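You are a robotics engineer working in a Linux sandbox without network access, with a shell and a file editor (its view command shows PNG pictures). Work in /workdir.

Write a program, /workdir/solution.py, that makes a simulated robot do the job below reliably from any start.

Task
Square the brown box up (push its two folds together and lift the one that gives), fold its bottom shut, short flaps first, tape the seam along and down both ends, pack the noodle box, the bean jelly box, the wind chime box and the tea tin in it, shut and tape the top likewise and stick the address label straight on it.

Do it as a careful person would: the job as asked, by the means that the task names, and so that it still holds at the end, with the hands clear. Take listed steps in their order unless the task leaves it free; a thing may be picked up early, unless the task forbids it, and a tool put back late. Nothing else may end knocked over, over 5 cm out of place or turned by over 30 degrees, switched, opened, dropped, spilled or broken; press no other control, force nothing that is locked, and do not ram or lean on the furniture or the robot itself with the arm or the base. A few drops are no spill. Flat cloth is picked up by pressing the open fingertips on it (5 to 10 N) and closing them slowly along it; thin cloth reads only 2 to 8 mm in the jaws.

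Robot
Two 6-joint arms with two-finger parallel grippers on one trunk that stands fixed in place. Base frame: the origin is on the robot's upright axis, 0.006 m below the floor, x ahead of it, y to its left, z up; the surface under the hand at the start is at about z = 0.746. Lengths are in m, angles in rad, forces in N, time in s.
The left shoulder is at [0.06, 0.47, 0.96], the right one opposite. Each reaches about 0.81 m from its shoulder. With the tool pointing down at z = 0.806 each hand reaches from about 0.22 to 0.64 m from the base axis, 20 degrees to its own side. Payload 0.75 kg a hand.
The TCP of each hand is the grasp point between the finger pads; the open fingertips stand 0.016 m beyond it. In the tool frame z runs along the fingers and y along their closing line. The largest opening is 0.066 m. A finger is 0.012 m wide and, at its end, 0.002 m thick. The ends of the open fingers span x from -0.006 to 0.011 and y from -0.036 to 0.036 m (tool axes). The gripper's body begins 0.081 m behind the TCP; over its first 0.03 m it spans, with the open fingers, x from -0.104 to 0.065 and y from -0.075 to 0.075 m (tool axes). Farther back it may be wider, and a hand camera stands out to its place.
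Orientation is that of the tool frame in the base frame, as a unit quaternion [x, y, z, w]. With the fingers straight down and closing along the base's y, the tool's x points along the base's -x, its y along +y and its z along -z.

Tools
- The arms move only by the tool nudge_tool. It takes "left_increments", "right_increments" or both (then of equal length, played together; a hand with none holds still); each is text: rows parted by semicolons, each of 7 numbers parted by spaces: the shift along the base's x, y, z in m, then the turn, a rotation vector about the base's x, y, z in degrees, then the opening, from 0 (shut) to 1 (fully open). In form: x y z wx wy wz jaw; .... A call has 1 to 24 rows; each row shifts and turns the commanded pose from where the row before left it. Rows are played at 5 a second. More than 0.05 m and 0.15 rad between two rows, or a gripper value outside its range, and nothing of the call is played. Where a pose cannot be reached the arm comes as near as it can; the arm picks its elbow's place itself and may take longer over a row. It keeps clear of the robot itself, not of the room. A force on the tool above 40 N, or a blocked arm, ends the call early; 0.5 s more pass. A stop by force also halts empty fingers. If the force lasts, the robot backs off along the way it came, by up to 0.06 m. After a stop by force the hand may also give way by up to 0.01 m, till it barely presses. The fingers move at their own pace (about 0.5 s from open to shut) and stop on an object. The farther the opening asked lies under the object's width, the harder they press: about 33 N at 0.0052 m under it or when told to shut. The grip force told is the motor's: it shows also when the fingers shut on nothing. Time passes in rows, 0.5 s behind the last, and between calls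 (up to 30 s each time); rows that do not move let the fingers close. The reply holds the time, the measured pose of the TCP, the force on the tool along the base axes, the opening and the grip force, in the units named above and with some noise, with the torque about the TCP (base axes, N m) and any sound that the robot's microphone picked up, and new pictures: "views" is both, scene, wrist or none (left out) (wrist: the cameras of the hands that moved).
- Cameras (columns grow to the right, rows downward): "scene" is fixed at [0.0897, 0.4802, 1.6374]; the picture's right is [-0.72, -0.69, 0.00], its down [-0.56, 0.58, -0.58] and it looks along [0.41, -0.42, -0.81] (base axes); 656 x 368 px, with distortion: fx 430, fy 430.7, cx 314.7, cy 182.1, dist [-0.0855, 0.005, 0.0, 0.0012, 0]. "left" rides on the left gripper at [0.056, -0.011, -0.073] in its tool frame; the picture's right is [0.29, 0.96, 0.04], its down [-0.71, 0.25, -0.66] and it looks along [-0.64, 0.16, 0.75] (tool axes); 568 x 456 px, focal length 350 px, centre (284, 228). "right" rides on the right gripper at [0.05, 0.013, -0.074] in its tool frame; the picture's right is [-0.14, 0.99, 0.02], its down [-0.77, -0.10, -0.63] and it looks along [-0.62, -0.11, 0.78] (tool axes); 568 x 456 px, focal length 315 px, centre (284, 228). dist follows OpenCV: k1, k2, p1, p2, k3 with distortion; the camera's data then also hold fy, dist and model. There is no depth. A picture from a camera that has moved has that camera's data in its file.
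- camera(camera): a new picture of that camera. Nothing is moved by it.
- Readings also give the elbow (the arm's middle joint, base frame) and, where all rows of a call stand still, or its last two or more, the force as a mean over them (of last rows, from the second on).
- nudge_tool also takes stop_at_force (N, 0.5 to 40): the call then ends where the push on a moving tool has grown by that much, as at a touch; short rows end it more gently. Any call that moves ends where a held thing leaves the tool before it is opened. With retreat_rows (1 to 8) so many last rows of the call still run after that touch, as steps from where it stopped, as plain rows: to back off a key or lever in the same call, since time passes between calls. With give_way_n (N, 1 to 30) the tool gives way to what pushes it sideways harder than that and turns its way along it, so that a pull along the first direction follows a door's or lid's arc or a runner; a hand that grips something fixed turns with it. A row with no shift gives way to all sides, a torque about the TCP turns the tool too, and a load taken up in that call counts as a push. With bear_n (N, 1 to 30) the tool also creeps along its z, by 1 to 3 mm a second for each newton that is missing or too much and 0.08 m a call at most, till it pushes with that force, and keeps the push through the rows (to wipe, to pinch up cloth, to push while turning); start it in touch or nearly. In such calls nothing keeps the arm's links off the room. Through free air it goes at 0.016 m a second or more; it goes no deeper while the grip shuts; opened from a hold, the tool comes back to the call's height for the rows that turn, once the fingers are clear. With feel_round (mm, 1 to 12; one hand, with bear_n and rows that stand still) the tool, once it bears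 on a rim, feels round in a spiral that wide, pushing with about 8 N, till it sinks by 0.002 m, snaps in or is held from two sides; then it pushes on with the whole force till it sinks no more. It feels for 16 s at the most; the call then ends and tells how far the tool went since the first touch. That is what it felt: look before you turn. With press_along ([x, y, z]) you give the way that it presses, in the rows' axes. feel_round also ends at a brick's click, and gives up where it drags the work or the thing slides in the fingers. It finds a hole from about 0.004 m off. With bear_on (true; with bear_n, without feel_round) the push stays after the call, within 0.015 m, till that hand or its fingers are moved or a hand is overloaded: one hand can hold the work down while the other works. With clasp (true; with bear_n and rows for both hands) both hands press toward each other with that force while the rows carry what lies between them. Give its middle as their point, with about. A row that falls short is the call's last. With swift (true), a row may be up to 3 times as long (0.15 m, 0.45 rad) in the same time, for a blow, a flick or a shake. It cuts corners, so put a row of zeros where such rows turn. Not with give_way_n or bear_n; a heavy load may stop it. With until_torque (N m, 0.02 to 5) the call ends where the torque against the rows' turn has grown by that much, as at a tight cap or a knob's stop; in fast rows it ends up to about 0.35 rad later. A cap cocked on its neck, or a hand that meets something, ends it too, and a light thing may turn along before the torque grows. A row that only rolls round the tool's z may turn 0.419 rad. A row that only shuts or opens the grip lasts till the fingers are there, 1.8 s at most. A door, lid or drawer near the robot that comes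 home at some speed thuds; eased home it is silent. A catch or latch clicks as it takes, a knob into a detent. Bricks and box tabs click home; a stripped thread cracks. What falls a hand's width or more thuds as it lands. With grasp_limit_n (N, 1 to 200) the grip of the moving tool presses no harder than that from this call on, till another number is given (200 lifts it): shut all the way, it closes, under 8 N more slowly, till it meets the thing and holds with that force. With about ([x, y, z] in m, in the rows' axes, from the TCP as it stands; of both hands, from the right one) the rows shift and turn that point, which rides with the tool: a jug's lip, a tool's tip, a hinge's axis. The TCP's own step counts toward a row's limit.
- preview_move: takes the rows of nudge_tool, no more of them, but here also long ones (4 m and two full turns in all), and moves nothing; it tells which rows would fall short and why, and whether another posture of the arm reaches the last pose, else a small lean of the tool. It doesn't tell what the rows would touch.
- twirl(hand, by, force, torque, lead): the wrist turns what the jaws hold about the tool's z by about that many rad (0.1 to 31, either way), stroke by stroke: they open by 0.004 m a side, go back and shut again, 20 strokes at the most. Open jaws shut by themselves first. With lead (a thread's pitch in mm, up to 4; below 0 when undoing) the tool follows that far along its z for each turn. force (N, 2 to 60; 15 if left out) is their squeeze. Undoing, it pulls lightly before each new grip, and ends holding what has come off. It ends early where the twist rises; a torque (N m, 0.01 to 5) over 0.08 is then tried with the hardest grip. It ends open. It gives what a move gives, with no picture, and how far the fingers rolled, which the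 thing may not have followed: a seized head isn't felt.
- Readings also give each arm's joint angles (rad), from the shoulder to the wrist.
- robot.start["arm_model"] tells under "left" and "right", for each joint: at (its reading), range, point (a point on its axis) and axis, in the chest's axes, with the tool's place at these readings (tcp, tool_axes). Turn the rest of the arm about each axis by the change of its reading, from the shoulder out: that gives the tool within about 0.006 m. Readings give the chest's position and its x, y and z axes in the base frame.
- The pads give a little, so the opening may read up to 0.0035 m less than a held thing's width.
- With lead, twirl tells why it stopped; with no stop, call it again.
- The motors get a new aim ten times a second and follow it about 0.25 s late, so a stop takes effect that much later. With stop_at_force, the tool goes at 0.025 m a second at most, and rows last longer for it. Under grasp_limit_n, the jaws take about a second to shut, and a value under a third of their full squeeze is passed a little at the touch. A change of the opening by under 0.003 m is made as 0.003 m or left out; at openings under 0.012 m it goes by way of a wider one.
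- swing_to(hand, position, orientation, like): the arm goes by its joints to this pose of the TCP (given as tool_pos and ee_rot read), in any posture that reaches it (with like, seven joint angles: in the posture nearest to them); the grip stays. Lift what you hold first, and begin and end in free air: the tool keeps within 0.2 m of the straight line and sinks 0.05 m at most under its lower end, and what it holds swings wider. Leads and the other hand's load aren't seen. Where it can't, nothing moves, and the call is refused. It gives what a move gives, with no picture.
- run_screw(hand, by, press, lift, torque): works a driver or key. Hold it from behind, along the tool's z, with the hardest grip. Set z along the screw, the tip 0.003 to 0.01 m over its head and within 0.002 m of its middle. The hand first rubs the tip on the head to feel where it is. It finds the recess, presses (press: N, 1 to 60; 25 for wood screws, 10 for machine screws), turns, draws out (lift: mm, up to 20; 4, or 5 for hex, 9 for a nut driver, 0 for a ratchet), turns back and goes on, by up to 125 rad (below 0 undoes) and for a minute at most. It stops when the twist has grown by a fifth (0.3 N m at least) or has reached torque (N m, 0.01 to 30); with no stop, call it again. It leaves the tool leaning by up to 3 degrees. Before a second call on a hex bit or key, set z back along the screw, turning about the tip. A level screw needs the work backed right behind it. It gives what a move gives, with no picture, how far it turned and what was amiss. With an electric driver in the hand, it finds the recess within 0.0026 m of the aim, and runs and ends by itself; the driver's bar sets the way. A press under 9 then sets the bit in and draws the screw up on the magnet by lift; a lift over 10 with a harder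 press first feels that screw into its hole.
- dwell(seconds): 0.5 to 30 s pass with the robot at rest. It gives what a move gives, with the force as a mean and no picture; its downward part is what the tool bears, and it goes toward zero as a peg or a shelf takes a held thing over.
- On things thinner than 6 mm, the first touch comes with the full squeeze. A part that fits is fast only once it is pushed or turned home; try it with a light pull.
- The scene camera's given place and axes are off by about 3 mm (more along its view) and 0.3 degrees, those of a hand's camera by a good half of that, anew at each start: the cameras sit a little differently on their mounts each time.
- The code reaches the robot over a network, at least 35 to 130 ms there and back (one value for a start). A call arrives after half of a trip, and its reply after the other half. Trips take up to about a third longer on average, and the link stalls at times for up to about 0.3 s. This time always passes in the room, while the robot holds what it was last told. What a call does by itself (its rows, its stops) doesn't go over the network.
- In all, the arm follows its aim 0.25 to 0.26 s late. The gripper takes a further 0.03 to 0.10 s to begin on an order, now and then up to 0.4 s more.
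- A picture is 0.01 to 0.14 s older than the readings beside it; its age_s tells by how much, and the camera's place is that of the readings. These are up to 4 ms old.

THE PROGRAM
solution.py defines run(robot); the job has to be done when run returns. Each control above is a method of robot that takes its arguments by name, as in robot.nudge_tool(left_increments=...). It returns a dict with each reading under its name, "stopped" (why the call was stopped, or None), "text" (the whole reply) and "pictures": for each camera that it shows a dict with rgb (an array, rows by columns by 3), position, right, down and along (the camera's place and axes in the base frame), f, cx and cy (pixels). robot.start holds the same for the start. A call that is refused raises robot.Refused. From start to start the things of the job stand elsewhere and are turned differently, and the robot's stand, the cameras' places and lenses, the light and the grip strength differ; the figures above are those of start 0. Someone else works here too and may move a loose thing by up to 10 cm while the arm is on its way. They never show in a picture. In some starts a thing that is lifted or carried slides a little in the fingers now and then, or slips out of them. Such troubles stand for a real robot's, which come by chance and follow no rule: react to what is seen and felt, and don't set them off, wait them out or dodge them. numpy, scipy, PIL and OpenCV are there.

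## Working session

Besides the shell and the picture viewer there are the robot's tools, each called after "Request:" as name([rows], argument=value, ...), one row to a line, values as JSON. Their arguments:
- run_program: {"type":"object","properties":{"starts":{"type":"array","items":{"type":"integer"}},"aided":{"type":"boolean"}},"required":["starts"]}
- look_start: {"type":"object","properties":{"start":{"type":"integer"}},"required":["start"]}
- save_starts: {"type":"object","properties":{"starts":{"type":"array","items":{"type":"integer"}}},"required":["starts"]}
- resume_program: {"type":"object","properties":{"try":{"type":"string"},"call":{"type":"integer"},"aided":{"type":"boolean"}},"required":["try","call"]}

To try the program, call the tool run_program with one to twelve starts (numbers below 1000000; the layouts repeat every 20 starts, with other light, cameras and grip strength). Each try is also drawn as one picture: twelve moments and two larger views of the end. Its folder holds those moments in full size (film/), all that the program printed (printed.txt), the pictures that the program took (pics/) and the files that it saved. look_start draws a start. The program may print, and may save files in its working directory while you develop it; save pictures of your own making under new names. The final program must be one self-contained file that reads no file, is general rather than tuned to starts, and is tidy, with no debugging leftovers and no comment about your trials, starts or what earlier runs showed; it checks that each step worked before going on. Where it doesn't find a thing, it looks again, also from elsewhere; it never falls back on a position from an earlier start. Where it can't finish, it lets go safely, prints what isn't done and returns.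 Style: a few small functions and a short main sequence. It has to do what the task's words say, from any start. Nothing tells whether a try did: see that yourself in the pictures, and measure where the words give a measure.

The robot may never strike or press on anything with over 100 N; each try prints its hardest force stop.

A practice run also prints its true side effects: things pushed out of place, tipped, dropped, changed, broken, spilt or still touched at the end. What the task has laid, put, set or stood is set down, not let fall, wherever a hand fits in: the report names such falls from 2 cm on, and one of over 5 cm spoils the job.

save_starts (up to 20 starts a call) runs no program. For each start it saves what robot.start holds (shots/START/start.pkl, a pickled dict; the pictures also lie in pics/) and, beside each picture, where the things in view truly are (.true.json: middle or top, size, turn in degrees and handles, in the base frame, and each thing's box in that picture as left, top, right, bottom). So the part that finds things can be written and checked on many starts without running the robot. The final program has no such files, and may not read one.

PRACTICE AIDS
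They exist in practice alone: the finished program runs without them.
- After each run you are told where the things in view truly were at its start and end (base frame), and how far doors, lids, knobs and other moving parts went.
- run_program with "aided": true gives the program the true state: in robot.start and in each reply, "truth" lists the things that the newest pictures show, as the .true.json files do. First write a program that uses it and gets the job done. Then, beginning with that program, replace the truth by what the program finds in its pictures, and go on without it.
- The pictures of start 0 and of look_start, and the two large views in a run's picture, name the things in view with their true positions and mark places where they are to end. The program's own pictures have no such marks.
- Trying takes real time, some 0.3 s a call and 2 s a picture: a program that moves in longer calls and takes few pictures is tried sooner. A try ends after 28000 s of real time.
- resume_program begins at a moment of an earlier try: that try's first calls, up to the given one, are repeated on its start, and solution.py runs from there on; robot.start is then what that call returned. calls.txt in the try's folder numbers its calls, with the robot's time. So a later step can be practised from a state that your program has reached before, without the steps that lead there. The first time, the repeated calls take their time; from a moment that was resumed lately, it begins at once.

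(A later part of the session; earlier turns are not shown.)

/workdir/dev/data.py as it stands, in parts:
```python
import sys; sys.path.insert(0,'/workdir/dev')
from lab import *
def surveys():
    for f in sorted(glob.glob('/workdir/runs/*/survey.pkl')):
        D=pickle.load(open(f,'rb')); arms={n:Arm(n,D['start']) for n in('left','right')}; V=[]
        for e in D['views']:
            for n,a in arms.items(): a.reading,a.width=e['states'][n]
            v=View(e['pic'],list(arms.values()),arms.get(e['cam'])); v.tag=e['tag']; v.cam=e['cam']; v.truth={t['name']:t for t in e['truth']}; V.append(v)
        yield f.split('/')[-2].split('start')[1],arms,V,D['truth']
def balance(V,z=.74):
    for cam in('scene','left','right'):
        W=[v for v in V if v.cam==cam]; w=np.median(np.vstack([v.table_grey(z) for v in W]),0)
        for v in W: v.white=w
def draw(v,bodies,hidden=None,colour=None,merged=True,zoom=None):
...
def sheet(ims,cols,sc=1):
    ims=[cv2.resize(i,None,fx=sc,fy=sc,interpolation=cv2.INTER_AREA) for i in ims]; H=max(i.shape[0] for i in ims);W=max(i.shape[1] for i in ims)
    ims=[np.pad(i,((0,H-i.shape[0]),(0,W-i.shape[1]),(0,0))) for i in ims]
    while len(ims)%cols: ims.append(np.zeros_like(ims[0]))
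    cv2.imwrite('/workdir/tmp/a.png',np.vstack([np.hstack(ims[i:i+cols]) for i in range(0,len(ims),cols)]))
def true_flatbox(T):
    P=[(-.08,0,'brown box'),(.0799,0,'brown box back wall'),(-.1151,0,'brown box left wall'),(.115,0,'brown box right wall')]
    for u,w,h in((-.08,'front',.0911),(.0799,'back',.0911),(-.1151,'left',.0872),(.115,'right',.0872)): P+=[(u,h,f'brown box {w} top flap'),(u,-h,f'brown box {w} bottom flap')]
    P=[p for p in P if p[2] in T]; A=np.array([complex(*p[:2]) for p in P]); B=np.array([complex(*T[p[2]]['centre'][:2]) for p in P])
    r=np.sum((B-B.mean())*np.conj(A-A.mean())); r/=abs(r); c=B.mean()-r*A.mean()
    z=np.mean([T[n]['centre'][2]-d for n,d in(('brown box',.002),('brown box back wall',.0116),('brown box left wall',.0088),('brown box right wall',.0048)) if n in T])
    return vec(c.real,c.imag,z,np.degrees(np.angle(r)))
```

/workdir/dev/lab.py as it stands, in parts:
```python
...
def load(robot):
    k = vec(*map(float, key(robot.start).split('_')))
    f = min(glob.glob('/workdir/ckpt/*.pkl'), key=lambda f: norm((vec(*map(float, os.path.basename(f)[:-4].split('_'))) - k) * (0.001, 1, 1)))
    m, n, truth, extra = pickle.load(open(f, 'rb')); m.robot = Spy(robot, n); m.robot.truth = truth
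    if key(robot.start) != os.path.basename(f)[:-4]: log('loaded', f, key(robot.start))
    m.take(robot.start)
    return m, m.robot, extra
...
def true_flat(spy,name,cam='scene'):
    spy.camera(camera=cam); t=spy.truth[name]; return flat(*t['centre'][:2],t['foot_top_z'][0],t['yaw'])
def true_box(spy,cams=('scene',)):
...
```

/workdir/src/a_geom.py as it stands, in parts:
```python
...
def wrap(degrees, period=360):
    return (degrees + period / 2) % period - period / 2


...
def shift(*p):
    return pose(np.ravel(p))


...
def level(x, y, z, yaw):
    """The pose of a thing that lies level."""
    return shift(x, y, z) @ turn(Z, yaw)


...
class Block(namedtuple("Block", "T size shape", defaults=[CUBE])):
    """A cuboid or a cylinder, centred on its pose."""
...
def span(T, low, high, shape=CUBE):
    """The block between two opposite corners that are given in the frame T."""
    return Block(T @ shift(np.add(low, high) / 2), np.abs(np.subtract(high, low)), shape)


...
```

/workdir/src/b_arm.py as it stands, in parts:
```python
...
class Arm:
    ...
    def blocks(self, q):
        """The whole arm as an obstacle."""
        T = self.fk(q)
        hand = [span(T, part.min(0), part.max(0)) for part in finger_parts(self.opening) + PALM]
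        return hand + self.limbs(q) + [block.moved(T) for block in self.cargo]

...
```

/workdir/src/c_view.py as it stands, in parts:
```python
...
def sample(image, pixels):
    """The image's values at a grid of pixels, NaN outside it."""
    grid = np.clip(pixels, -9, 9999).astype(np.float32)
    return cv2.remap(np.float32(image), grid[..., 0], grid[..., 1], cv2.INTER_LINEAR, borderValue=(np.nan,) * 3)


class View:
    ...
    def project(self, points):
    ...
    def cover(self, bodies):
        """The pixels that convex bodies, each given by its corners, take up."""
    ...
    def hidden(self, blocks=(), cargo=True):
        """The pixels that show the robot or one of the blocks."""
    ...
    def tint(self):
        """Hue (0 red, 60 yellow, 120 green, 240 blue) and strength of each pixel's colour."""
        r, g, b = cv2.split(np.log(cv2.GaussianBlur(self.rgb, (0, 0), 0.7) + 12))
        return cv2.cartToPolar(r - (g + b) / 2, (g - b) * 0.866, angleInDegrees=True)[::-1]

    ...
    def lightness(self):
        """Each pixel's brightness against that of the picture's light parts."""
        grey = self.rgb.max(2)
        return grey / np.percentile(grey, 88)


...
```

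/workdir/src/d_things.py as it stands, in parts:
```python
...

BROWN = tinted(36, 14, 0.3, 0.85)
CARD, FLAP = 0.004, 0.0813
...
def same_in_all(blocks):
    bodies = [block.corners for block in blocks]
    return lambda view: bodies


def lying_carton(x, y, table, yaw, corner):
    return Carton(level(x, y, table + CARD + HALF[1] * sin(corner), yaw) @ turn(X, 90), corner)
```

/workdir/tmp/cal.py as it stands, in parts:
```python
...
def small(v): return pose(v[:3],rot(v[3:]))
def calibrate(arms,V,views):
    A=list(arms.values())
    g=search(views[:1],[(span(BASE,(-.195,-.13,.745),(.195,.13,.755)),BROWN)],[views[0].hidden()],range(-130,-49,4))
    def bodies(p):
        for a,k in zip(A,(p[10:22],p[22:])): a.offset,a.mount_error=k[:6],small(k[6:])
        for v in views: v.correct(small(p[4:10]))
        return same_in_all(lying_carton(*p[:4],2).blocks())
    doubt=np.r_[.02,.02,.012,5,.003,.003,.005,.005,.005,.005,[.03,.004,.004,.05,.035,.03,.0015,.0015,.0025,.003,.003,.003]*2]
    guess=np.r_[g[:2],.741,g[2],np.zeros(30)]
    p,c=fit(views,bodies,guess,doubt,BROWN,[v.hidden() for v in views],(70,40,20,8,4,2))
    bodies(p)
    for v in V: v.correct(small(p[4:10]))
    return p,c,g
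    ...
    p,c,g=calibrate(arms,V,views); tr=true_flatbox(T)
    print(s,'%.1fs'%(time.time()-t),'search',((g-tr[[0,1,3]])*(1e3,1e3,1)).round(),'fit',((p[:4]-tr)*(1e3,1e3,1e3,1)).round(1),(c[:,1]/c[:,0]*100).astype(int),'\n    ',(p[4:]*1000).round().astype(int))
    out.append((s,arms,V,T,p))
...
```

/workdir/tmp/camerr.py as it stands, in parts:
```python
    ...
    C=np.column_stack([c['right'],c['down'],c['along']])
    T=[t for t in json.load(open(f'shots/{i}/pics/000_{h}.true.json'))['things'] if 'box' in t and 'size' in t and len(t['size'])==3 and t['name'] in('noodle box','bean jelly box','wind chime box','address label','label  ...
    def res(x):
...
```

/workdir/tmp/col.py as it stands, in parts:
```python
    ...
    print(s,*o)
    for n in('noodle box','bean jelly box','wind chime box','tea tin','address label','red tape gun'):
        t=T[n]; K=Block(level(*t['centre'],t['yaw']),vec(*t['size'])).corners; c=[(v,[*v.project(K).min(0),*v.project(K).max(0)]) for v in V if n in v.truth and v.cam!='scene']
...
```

View /workdir/tmp/a.png

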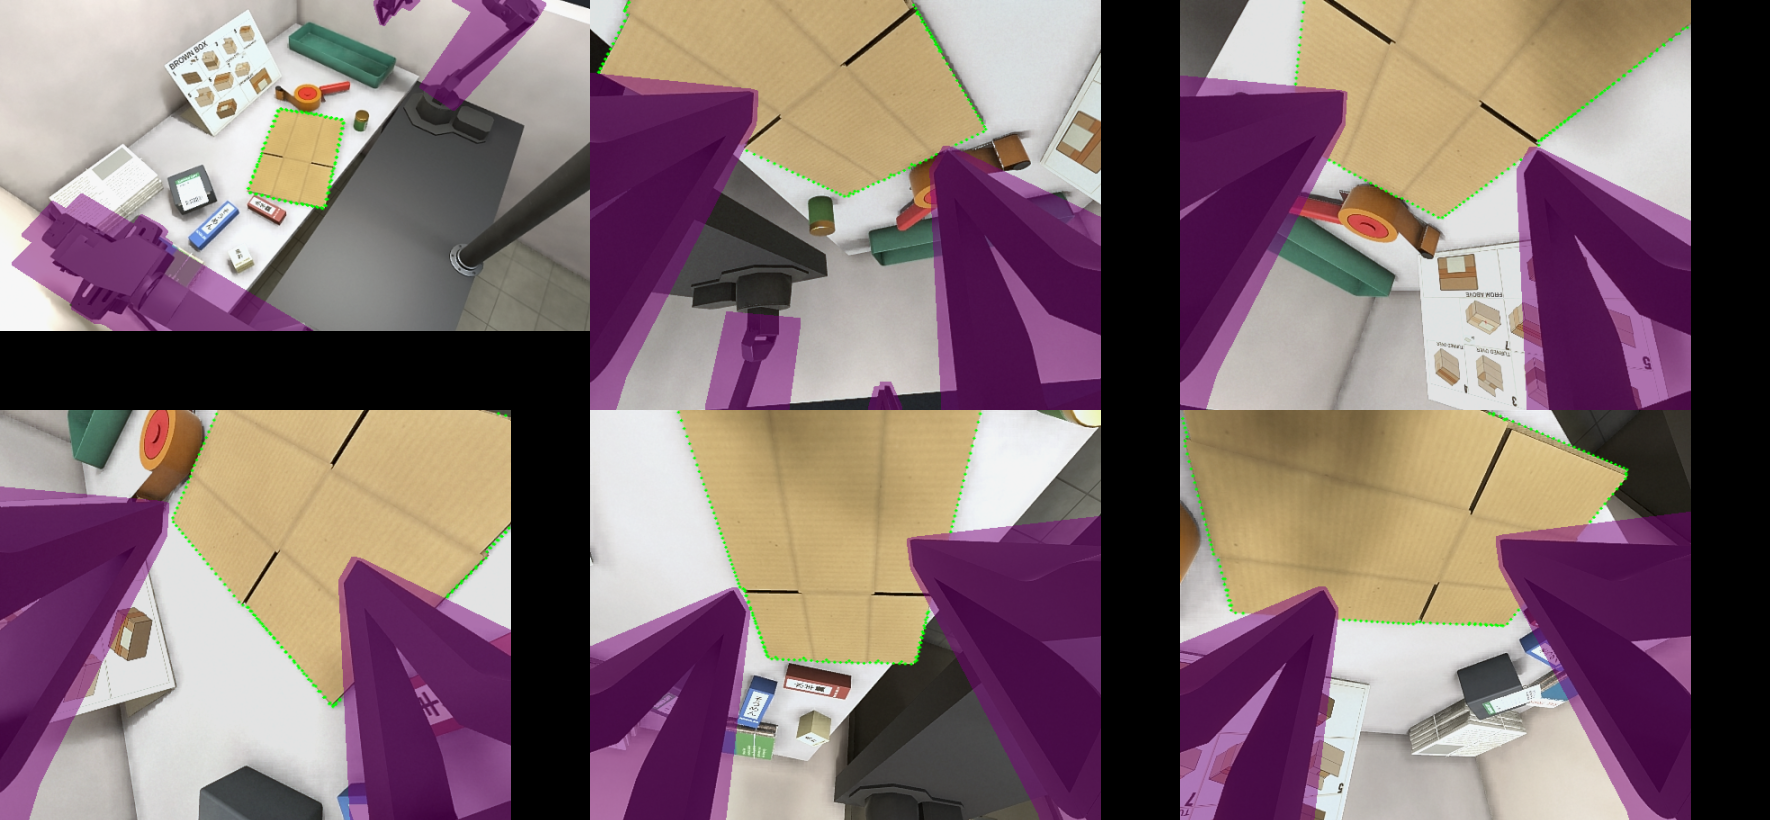

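```bash
cd /workdir && rm -f tmp/a.png && cat > tmp/col2.py <<'EOF'
import sys; sys.path.insert(0,'/workdir/dev')
from data import *
ims=[]
for s,arms,V,T in surveys():
    balance(V); tr=true_flatbox(T); o=[]
    for cam in('scene','left','right'):
        H=[]
        for v in V:
            if v.cam!=cam: continue
            m=(v.cover([span(level(*tr),(-.13,-.08,.01),(.13,.08,.011)).corners])>0)&~v.hidden(); H.append(np.c_[v.tint[0][m],v.tint[1][m]])
        H=np.vstack(H)
        if len(H): P=np.percentile(H,[3,50,97],axis=0); o+=[cam[0],P[:,0].round(),P[:,1].round(2)]
    print(s,*o)
    if s in('110','113','117'): ims.append(draw(V[0],[k.corners for k in lying_carton(*tr,2).blocks()],colour=BROWN))
sheet(ims,3,.8)
EOF
python3 tmp/col2.py
```

```text
101 s [36. 37. 37.] [0.34 0.36 0.38] l [37. 38. 39.] [0.36 0.38 0.42] r [34. 35. 36.] [0.34 0.36 0.39]
102 s [37. 37. 38.] [0.44 0.47 0.48] l [31. 32. 33.] [0.33 0.35 0.37] r [32. 34. 35.] [0.36 0.38 0.41]
110 l [30. 31. 32.] [0.37 0.39 0.42] r [30. 32. 34.] [0.42 0.45 0.49]
113 l [36. 38. 38.] [0.38 0.4  0.42] r [37. 38. 39.] [0.41 0.44 0.45]
117 s [35. 36. 38.] [0.44 0.45 0.47] l [33. 34. 35.] [0.4  0.43 0.44] r [32. 33. 35.] [0.38 0.41 0.44]
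18 s [35. 35. 36.] [0.33 0.35 0.36] l [33. 35. 36.] [0.32 0.34 0.37] r [33. 34. 35.] [0.38 0.4  0.44]
3 s [28. 30. 31.] [0.36 0.4  0.44] l [30. 32. 33.] [0.39 0.42 0.45] r [32. 33. 34.] [0.39 0.41 0.44]
5 s [44. 45. 46.] [0.48 0.5  0.52] l [41. 42. 43.] [0.37 0.4  0.44] r [43. 44. 45.] [0.41 0.43 0.48]
```

View /workdir/tmp/a.png

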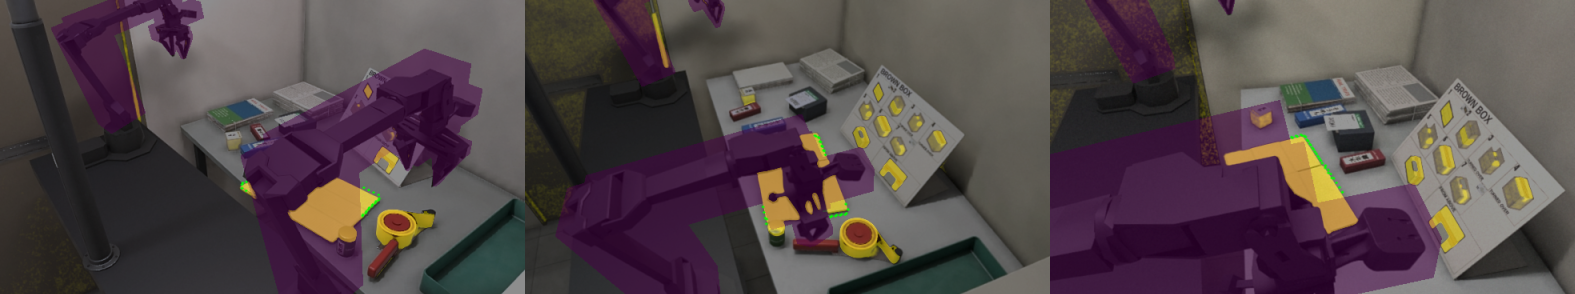

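```bash
cd /workdir && rm -f tmp/a.png && sed -i 's/BROWN = tinted(36, 14, 0.3, 0.85)/BROWN = tinted(36, 13, 0.26, 0.62)/' src/d_things.py && sed -i 's/g=search(views\[:1\],/g=search(views,/; s/\[views\[0\].hidden()\]/[v.hidden() for v in views]/; s/(c\[:,1\]\/c\[:,0\]\*100)/(c[:,1]\/(c[:,0]+.1)*100)/' tmp/cal.py && python3 tmp/cal.py && cat > tmp/cal2.py <<'EOF'
import sys,time; sys.path.insert(0,'/workdir/dev')
from data import *
from cal import small
for s,arms,V,T,p in pickle.load(open('/workdir/tmp/cal.pkl','rb')):
    b=same_in_all(lying_carton(*p[:4],2).blocks()); E=[]
    for v in V:
        if v.tag!='cal': continue
        T0=v.T.copy(); tool=T0@inv(v.arm.camera)
        def f(x): v.T=shift(tool[:3,3])@small(x)@shift(-tool[:3,3])@T0; return b
        x,c=fit([v],f,np.zeros(6),vec(.02,.02,.02,.05,.05,.05),BROWN,[v.hidden()],(3,2,2)); E.append(x*1000)
    E=np.array(E); print(s,'L mean',E[:6].mean(0).round(1),'R mean',E[6:].mean(0).round(1),'sd',E.std(0).round(1))
EOF
cd tmp && python3 cal2.py
```

```text
101 2.7s search [  3. -12.  -0.] fit [0.5 4.3 0.5 0.4] [95 92 94 97 96 94 94 94 98 97 97 98 99] 
     [ -1  -2   2   5  -5  -2  11   0  -1 -48  15   2  -1   1   0   1  -1   0  -8  -5  -3  52 -10 -24   0  -1  -3  -2   3   1]
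102 2.6s search [ 1.  4. -3.] fit [-3.8 -3.6  1.6 -1.2] [95 90 98 98 96 97 96 95 97 91 98 98 96] 
     [ -1   1   2  -2  -1   1  24  -1   1 -28 -20   8   0   0  -2  -3   0   0 -31  -7  -5  67  58  -1  -1   1  -1   1   0   0]
110 2.8s search [ 9. -5.  6.] fit [4.2 0.3 1.4 0.2] [86 92 90 96 93 95 97 95 83 99 97 98 99] 
     [  1  -1   0   4   3  -2 -35  -6  -2  81   8  35  -1  -2   0   2  -3  -2  -6  -1  -4  26 -13  40  -1   2  -2  -1  -2  -1]
113 2.6s search [-2.  0. -1.] fit [-2.7  2.1  1.1  0.6] [91 97 96 90 96 97 99 99 99 96 99 92 93] 
     [  0   1   0  -4  -3  -1 -16  -4   2  34  28 -33  -2  -1   0   1  -1   0  34   2  -4 -68  -3 -22  -1   0   0   1   2   1]
117 2.9s search [  2. -31.  -4.] fit [-3.8  3.  -1.5  0.2] [96 84 91 91 86 95 96 89 98 98 96 98 87] 
     [  0  -1   0   2  -1   0  -3   2  12 -18  12  19   1  -1  -2  -3   1   1  -4   3  -2  21  15 -80  -1   2  -2  -1   2   0]
18 2.8s search [-3.  3. -3.] fit [-1.6 -0.3  0.5  0.3] [98 93 98 85 97 98 99 91 96 98 84 95 83] 
     [  1   0   0   1  -1  -2 -14  -3   4  39  15  36   0  -2   0  -2   2   1  19   4   1 -49  -7 -35  -3   0   0   1  -3  -2]
3 2.7s search [-3. -4. -4.] fit [2.6 0.2 0.6 0.1] [89 93 90 91 96 97 97 94 98 93 95 95 96] 
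     [  1   1   0  -5   4   0  13  -2   5 -36 -22  52   0   0   1  -2  -1  -1   0   2  -6   0  -1   2   0   0  -3   3  -1  -1]
5 2.6s search [ 1.  1. -4.] fit [-1.4 -0.7  2.2  0.1] [92 95 93 94 97 98 89 96 93 95 83 90 97] 
     [  0  -1   5   2   0  -2 -23  -1  -5  66  19  35  -1  -1   1  -3  -1  -1  19  -1  -9 -41  22 -24  -1   2  -1   1  -2  -1]
101 L mean [-0.5  0.4 -0.5 -1.2 -2.2  0.2] R mean [ 0.5  0.2  0.5 -0.8  2.3 -0.5] sd [0.9 1.1 0.9 2.  3.7 2.5]
102 L mean [ 1.2  2.9 -1.1 -5.9  0.1 -4.5] R mean [ 0.6 -0.6  0.5  1.4  2.4  0.8] sd [0.8 2.4 1.4 4.8 3.1 4.1]
110 L mean [-1.   0.1 -0.8 -0.9 -4.3  0.3] R mean [ 0.7 -1.   0.3  1.5  2.5  0.9] sd [1.3 1.2 1.1 2.6 5.2 2.6]
113 L mean [-0.6  0.8 -0.6 -1.7 -2.3  0.5] R mean [ 0.   0.9  0.6 -2.8  1.4 -1.4] sd [1.  1.5 1.1 3.2 4.3 2.4]
117 L mean [-1.7 -0.5 -1.   2.  -7.   0.8] R mean [-0.7  1.1  0.4 -2.7 -0.8 -2.1] sd [1.2 1.1 1.  2.8 5.5 1.8]
18 L mean [-0.8  0.6 -0.3 -0.2 -2.3  1.1] R mean [-0.7  0.7 -0.9 -2.2 -4.2 -0.2] sd [1.6 1.5 1.4 3.3 6.3 2.8]
3 L mean [-0.  -0.7  1.2  3.6  1.9  2.8] R mean [-0.1  1.3  1.3 -4.1  2.3 -1.5] sd [1.  1.6 1.5 4.4 5.2 3.3]
5 L mean [ 1.   1.  -0.1 -1.1  0.8 -1.9] R mean [ 0.4  0.7  0.5 -2.4  1.7  0.2] sd [2.4 2.2 1.5 6.1 3.8 3.9]
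```

```bash
cd /workdir && cat > tmp/col3.py <<'EOF'
import sys; sys.path.insert(0,'/workdir/dev')
from data import *
D=pickle.load(open('/workdir/tmp/cal.pkl','rb'))
def blk(t,k=.85): return Block(level(*t['centre'],t['yaw']),vec(*t['size'])*k)
def G(T): t=T['red tape gun']; return level(*t['centre'][:2],t['foot_top_z'][0],t['yaw'])
def Lb(T): t=T['address label']; return level(*t['centre'],t['yaw'])
items={'noodle':(lambda T:blk(T['noodle box']),215,60,.25),'jelly':(lambda T:blk(T['bean jelly box']),0,40,.25),'chime':(lambda T:blk(T['wind chime box']),50,60,.08),
'tin green':(lambda T:blk(T['tea tin'],.7),125,50,.2),'tin gold':(lambda T:blk(T['tea tin'],.7),45,25,.2),
'hub':(lambda T:span(G(T),(.017,-.01,.056),(.057,.029,.057)),0,60,.1),'roll':(lambda T:span(G(T),(-.01,-.035,.01),(.085,.055,.05),DRUM),38,20,.2),
'header':(lambda T:span(Lb(T),(-.03,.044,0),(.03,.054,.001)),130,60,.1),'feeder':(lambda T:span(Lb(T),(-.05,.064,-.001),(.05,.078,0)),220,180,0)}
for n,(f,h0,dh,s0) in items.items():
    R=[]
    for s,arms,V,T,p in D:
        for v in V:
            if v.tag!='side': continue
            m=(v.cover([f(T).corners])>0)&~v.hidden(); h=wrap(v.tint[0][m]-h0); st=v.tint[1][m]; k=(abs(h)<dh)&(st>s0)
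            if k.sum()>100: R.append([np.median(h[k])+h0,np.median(st[k]),np.median(v.lightness[m][k]),k.mean()])
    P=np.percentile(R,[0,50,100],axis=0); print(n,len(R),'hue',P[:,0].round(),'str',P[:,1].round(2),'light',P[:,2].round(2),'frac',P[:,3].round(2))
for n in ('magazine bundle','newspaper bundle','recycling crate','label feeder','leaflet'):
    print(n,[(T[n]['centre'][:2],T[n]['yaw']) for s,_,_,T,_ in D if n in T],[T[n]['size'] for s,_,_,T,_ in D if n in T][:1])
print({n for *_,T,_ in D for n in T if 'brown' not in n})
ims=[]
for s,arms,V,T,p in D[:6]:
    S=np.array([sample(np.where(v.hidden()[...,None],np.nan,v.rgb),v.project(MAP+p[2]*Z)) for v in V]); im=np.nan_to_num(np.nanmedian(S,0)).astype(np.uint8)
    im[:,25::25]//=2; im[12::25]//=2; ims.append(im.transpose(1,0,2)[::-1,::-1,::-1])
sheet(ims,3,1.5)
EOF
python3 -W ignore tmp/col3.py
```

```text
noodle 23 hue [211. 215. 222.] str [0.39 0.5  0.63] light [0.31 0.89 1.08] frac [0.41 0.56 0.86]
jelly 20 hue [-12.  -8.  10.] str [0.38 0.44 0.51] light [0.35 0.73 0.87] frac [0.34 0.54 0.82]
chime 17 hue [38. 40. 54.] str [0.12 0.21 0.26] light [0.64 0.84 1.05] frac [0.08 0.35 0.85]
tin green 11 hue [ 94. 108. 113.] str [0.28 0.31 0.39] light [0.3  0.4  0.54] frac [0.07 0.17 0.27]
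tin gold 13 hue [45. 48. 57.] str [0.33 0.75 0.88] light [0.64 0.77 1.16] frac [0.28 0.62 0.87]
hub 14 hue [-5.  2.  9.] str [0.83 0.97 1.09] light [0.85 1.01 1.16] frac [1. 1. 1.]
roll 16 hue [30. 37. 41.] str [0.72 0.88 1.06] light [0.79 0.87 1.07] frac [0.4 0.5 1. ]
header 16 hue [140. 145. 152.] str [0.12 0.16 0.25] light [0.62 0.77 1.08] frac [0.53 0.81 0.97]
feeder 22 hue [193. 219. 236.] str [0.04 0.09 0.11] light [0.4  0.46 0.53] frac [1. 1. 1.]
magazine bundle [([0.526, 0.564], -86.0), ([0.577, 0.485], -97.0), ([0.594, 0.502], -95.0), ([0.51, 0.549], -90.0), ([0.609, 0.471], -89.0), ([0.596, 0.529], -98.0), ([0.624, 0.46], -100.0), ([0.512, 0.474], -85.0)] [[0.157, 0.252, 0.035]]
newspaper bundle [] []
recycling crate [([0.712, -0.568], -86.0), ([0.545, -0.662], -97.0), ([0.592, -0.645], -95.0), ([0.618, -0.593], -90.0), ([0.566, -0.662], -96.0), ([0.647, -0.603], -91.0), ([0.613, -0.674], -95.0), ([0.552, -0.658], -93.0)] [[0.168, 0.471, 0.066]]
label feeder [([0.656, 0.3], -86.0), ([0.631, 0.185], -100.0), ([0.679, 0.233], -100.0), ([0.621, 0.264], -75.0), ([0.649, 0.204], -97.0), ([0.672, 0.266], -91.0), ([0.664, 0.146], -107.0), ([0.586, 0.236], -120.0)] [[0.12, 0.118, 0.075]]
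leaflet [] []
{'noodle box', 'box leaflet', 'wind chime box', 'magazine bundle', 'red tape gun', 'tea tin', 'recycling crate', 'label feeder', 'address label', 'bean jelly box'}
```

View /workdir/tmp/a.png

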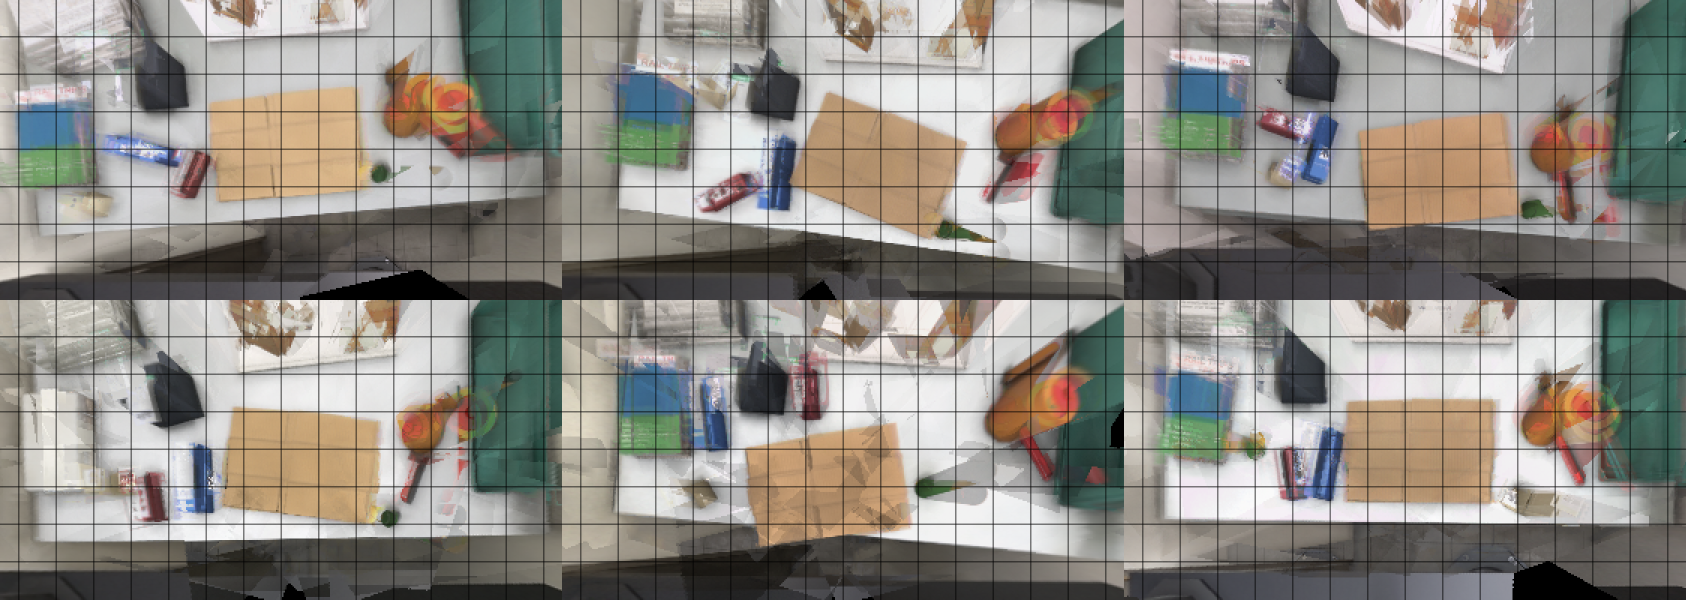

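```bash
cd /workdir && ls && wc -l src/*.py dev/*.py && cat src/a_geom.py
```

```text
ckpt
dev
last.sh
old
pics
runs
shots
show.sh
solution.py
src
start0
tmp
  147 src/a_geom.py
  342 src/b_arm.py
  212 src/c_view.py
   43 src/d_things.py
   55 dev/base.py
   34 dev/data.py
   31 dev/dry.py
   29 dev/exp_cage.py
   30 dev/exp_fold.py
   23 dev/exp_label.py
   20 dev/exp_letdown.py
   24 dev/exp_spread.py
   24 dev/exp_square.py
   23 dev/exp_stand.py
   24 dev/exp_stick.py
   21 dev/exp_straddle.py
   27 dev/exp_survey.py
   29 dev/exp_tape.py
  106 dev/lab.py
   25 dev/layouts.py
   13 dev/mont.py
   23 dev/mot0.py
   24 dev/vis0.py
 1329 total
"""Makes up a shipping box with two arms, packs it, tapes it shut and labels it.

Poses are 4 x 4 matrices in the robot's base frame. Lengths are in m, joint angles in rad and
all other angles in degrees.
"""
import itertools
from collections import namedtuple
from functools import cached_property, lru_cache

import cv2
import numpy as np
from scipy.optimize import least_squares
from scipy.spatial import cKDTree
from scipy.spatial.transform import Rotation


class Trouble(Exception):
    """A step did not work."""


# ---------------------------------------------------------------- geometry

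X, Y, Z = np.eye(3)
BASE = np.eye(4)
CUBE = np.array(list(itertools.product((-0.5, 0.5), repeat=3)))
DRUM = np.array([(np.cos(a) / 2, np.sin(a) / 2, z) for z in (-0.5, 0.5) for a in np.arange(24) * np.pi / 12])


def vec(*values):
    return np.array(values, float)


def norm(v):
    return float(np.linalg.norm(v))


def unit(v):
    return np.asarray(v, float) / norm(v)


def sin(degrees):
    return np.sin(np.radians(degrees))


def cos(degrees):
    return np.cos(np.radians(degrees))


def wrap(degrees, period=360):
    return (degrees + period / 2) % period - period / 2


def rot(rotation_vector):
    return cv2.Rodrigues(np.asarray(rotation_vector, float))[0]


def rotvec(T):
    return Rotation.from_matrix(T[:3, :3]).as_rotvec()


def pose(p, R=BASE[:3, :3]):
    T = np.eye(4)
    T[:3, :3], T[:3, 3] = R, p
    return T


def shift(*p):
    return pose(np.ravel(p))


def turn(axis, degrees):
    return pose(0, rot(axis * np.radians(degrees)))


def level(x, y, z, yaw):
    """The pose of a thing that lies level."""
    return shift(x, y, z) @ turn(Z, yaw)


def yaw_of(T):
    return float(np.degrees(np.arctan2(T[1, 0], T[0, 0])))


def inv(T):
    return pose(-T[:3, :3].T @ T[:3, 3], T[:3, :3].T)


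def apply(T, points):
    return np.asarray(points, float) @ T[:3, :3].T + T[:3, 3]


def pointing(p, z, y):
    """The pose at p with its z axis along z and its y axis as near to y as can be."""
    z = unit(z)
    x = unit(np.cross(y, z))
    return pose(p, np.column_stack([x, np.cross(z, x), z]))


def blend(A, B, t):
    return pose(A[:3, 3] * (1 - t) + B[:3, 3] * t, rot(rotvec(B @ inv(A)) * t) @ A[:3, :3])


def apart(A, B):
    """Distance and angle (rad) between two poses."""
    return vec(norm(A[:3, 3] - B[:3, 3]), np.arccos(np.clip((np.sum(A[:3, :3] * B[:3, :3]) - 1) / 2, -1, 1)))


class Block(namedtuple("Block", "T size shape", defaults=[CUBE])):
    """A cuboid or a cylinder, centred on its pose."""

    @property
    def corners(self):
        return apply(self.T, self.shape * self.size)

    def moved(self, T):
        return self._replace(T=T @ self.T)

    def gap(self, points):
        """How far the nearest of the points lies outside."""
        local = np.abs((points - self.T[:3, 3]) @ self.T[:3, :3])
        if len(self.shape) > len(CUBE):
            local[:, 0], local[:, 1] = np.hypot(local[:, 0], local[:, 1]), 0
        beyond = local - self.size / 2
        outside = np.maximum(beyond, 0)
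        return np.sqrt(np.einsum("ij,ij->i", outside, outside).min()) or beyond.max(1).min()


def span(T, low, high, shape=CUBE):
    """The block between two opposite corners that are given in the frame T."""
    return Block(T @ shift(np.add(low, high) / 2), np.abs(np.subtract(high, low)), shape)


def skin(corners, spacing=0.012):
    """Points all over the faces of a body with eight corners."""
    counts = [int(norm(corners[k] - corners[0]) / spacing) + 2 for k in (4, 2, 1)]
    grid = np.array(list(itertools.product(*(np.linspace(-1, 1, n) for n in counts))))
    grid = grid[np.abs(grid).max(1) > 0.999]
    return np.prod(0.5 + grid[:, None] * CUBE, axis=2) @ corners


def clearance(points, blocks, enough=0.03):
    """The least gap between the points and the blocks; a gap over `enough` counts as that."""
    middle = points.mean(0, keepdims=True)
    reach = np.sqrt(np.square(points - middle).sum(1).max()) + enough
    return min([enough] + [block.gap(points) for block in blocks if block.gap(middle) < reach])
```

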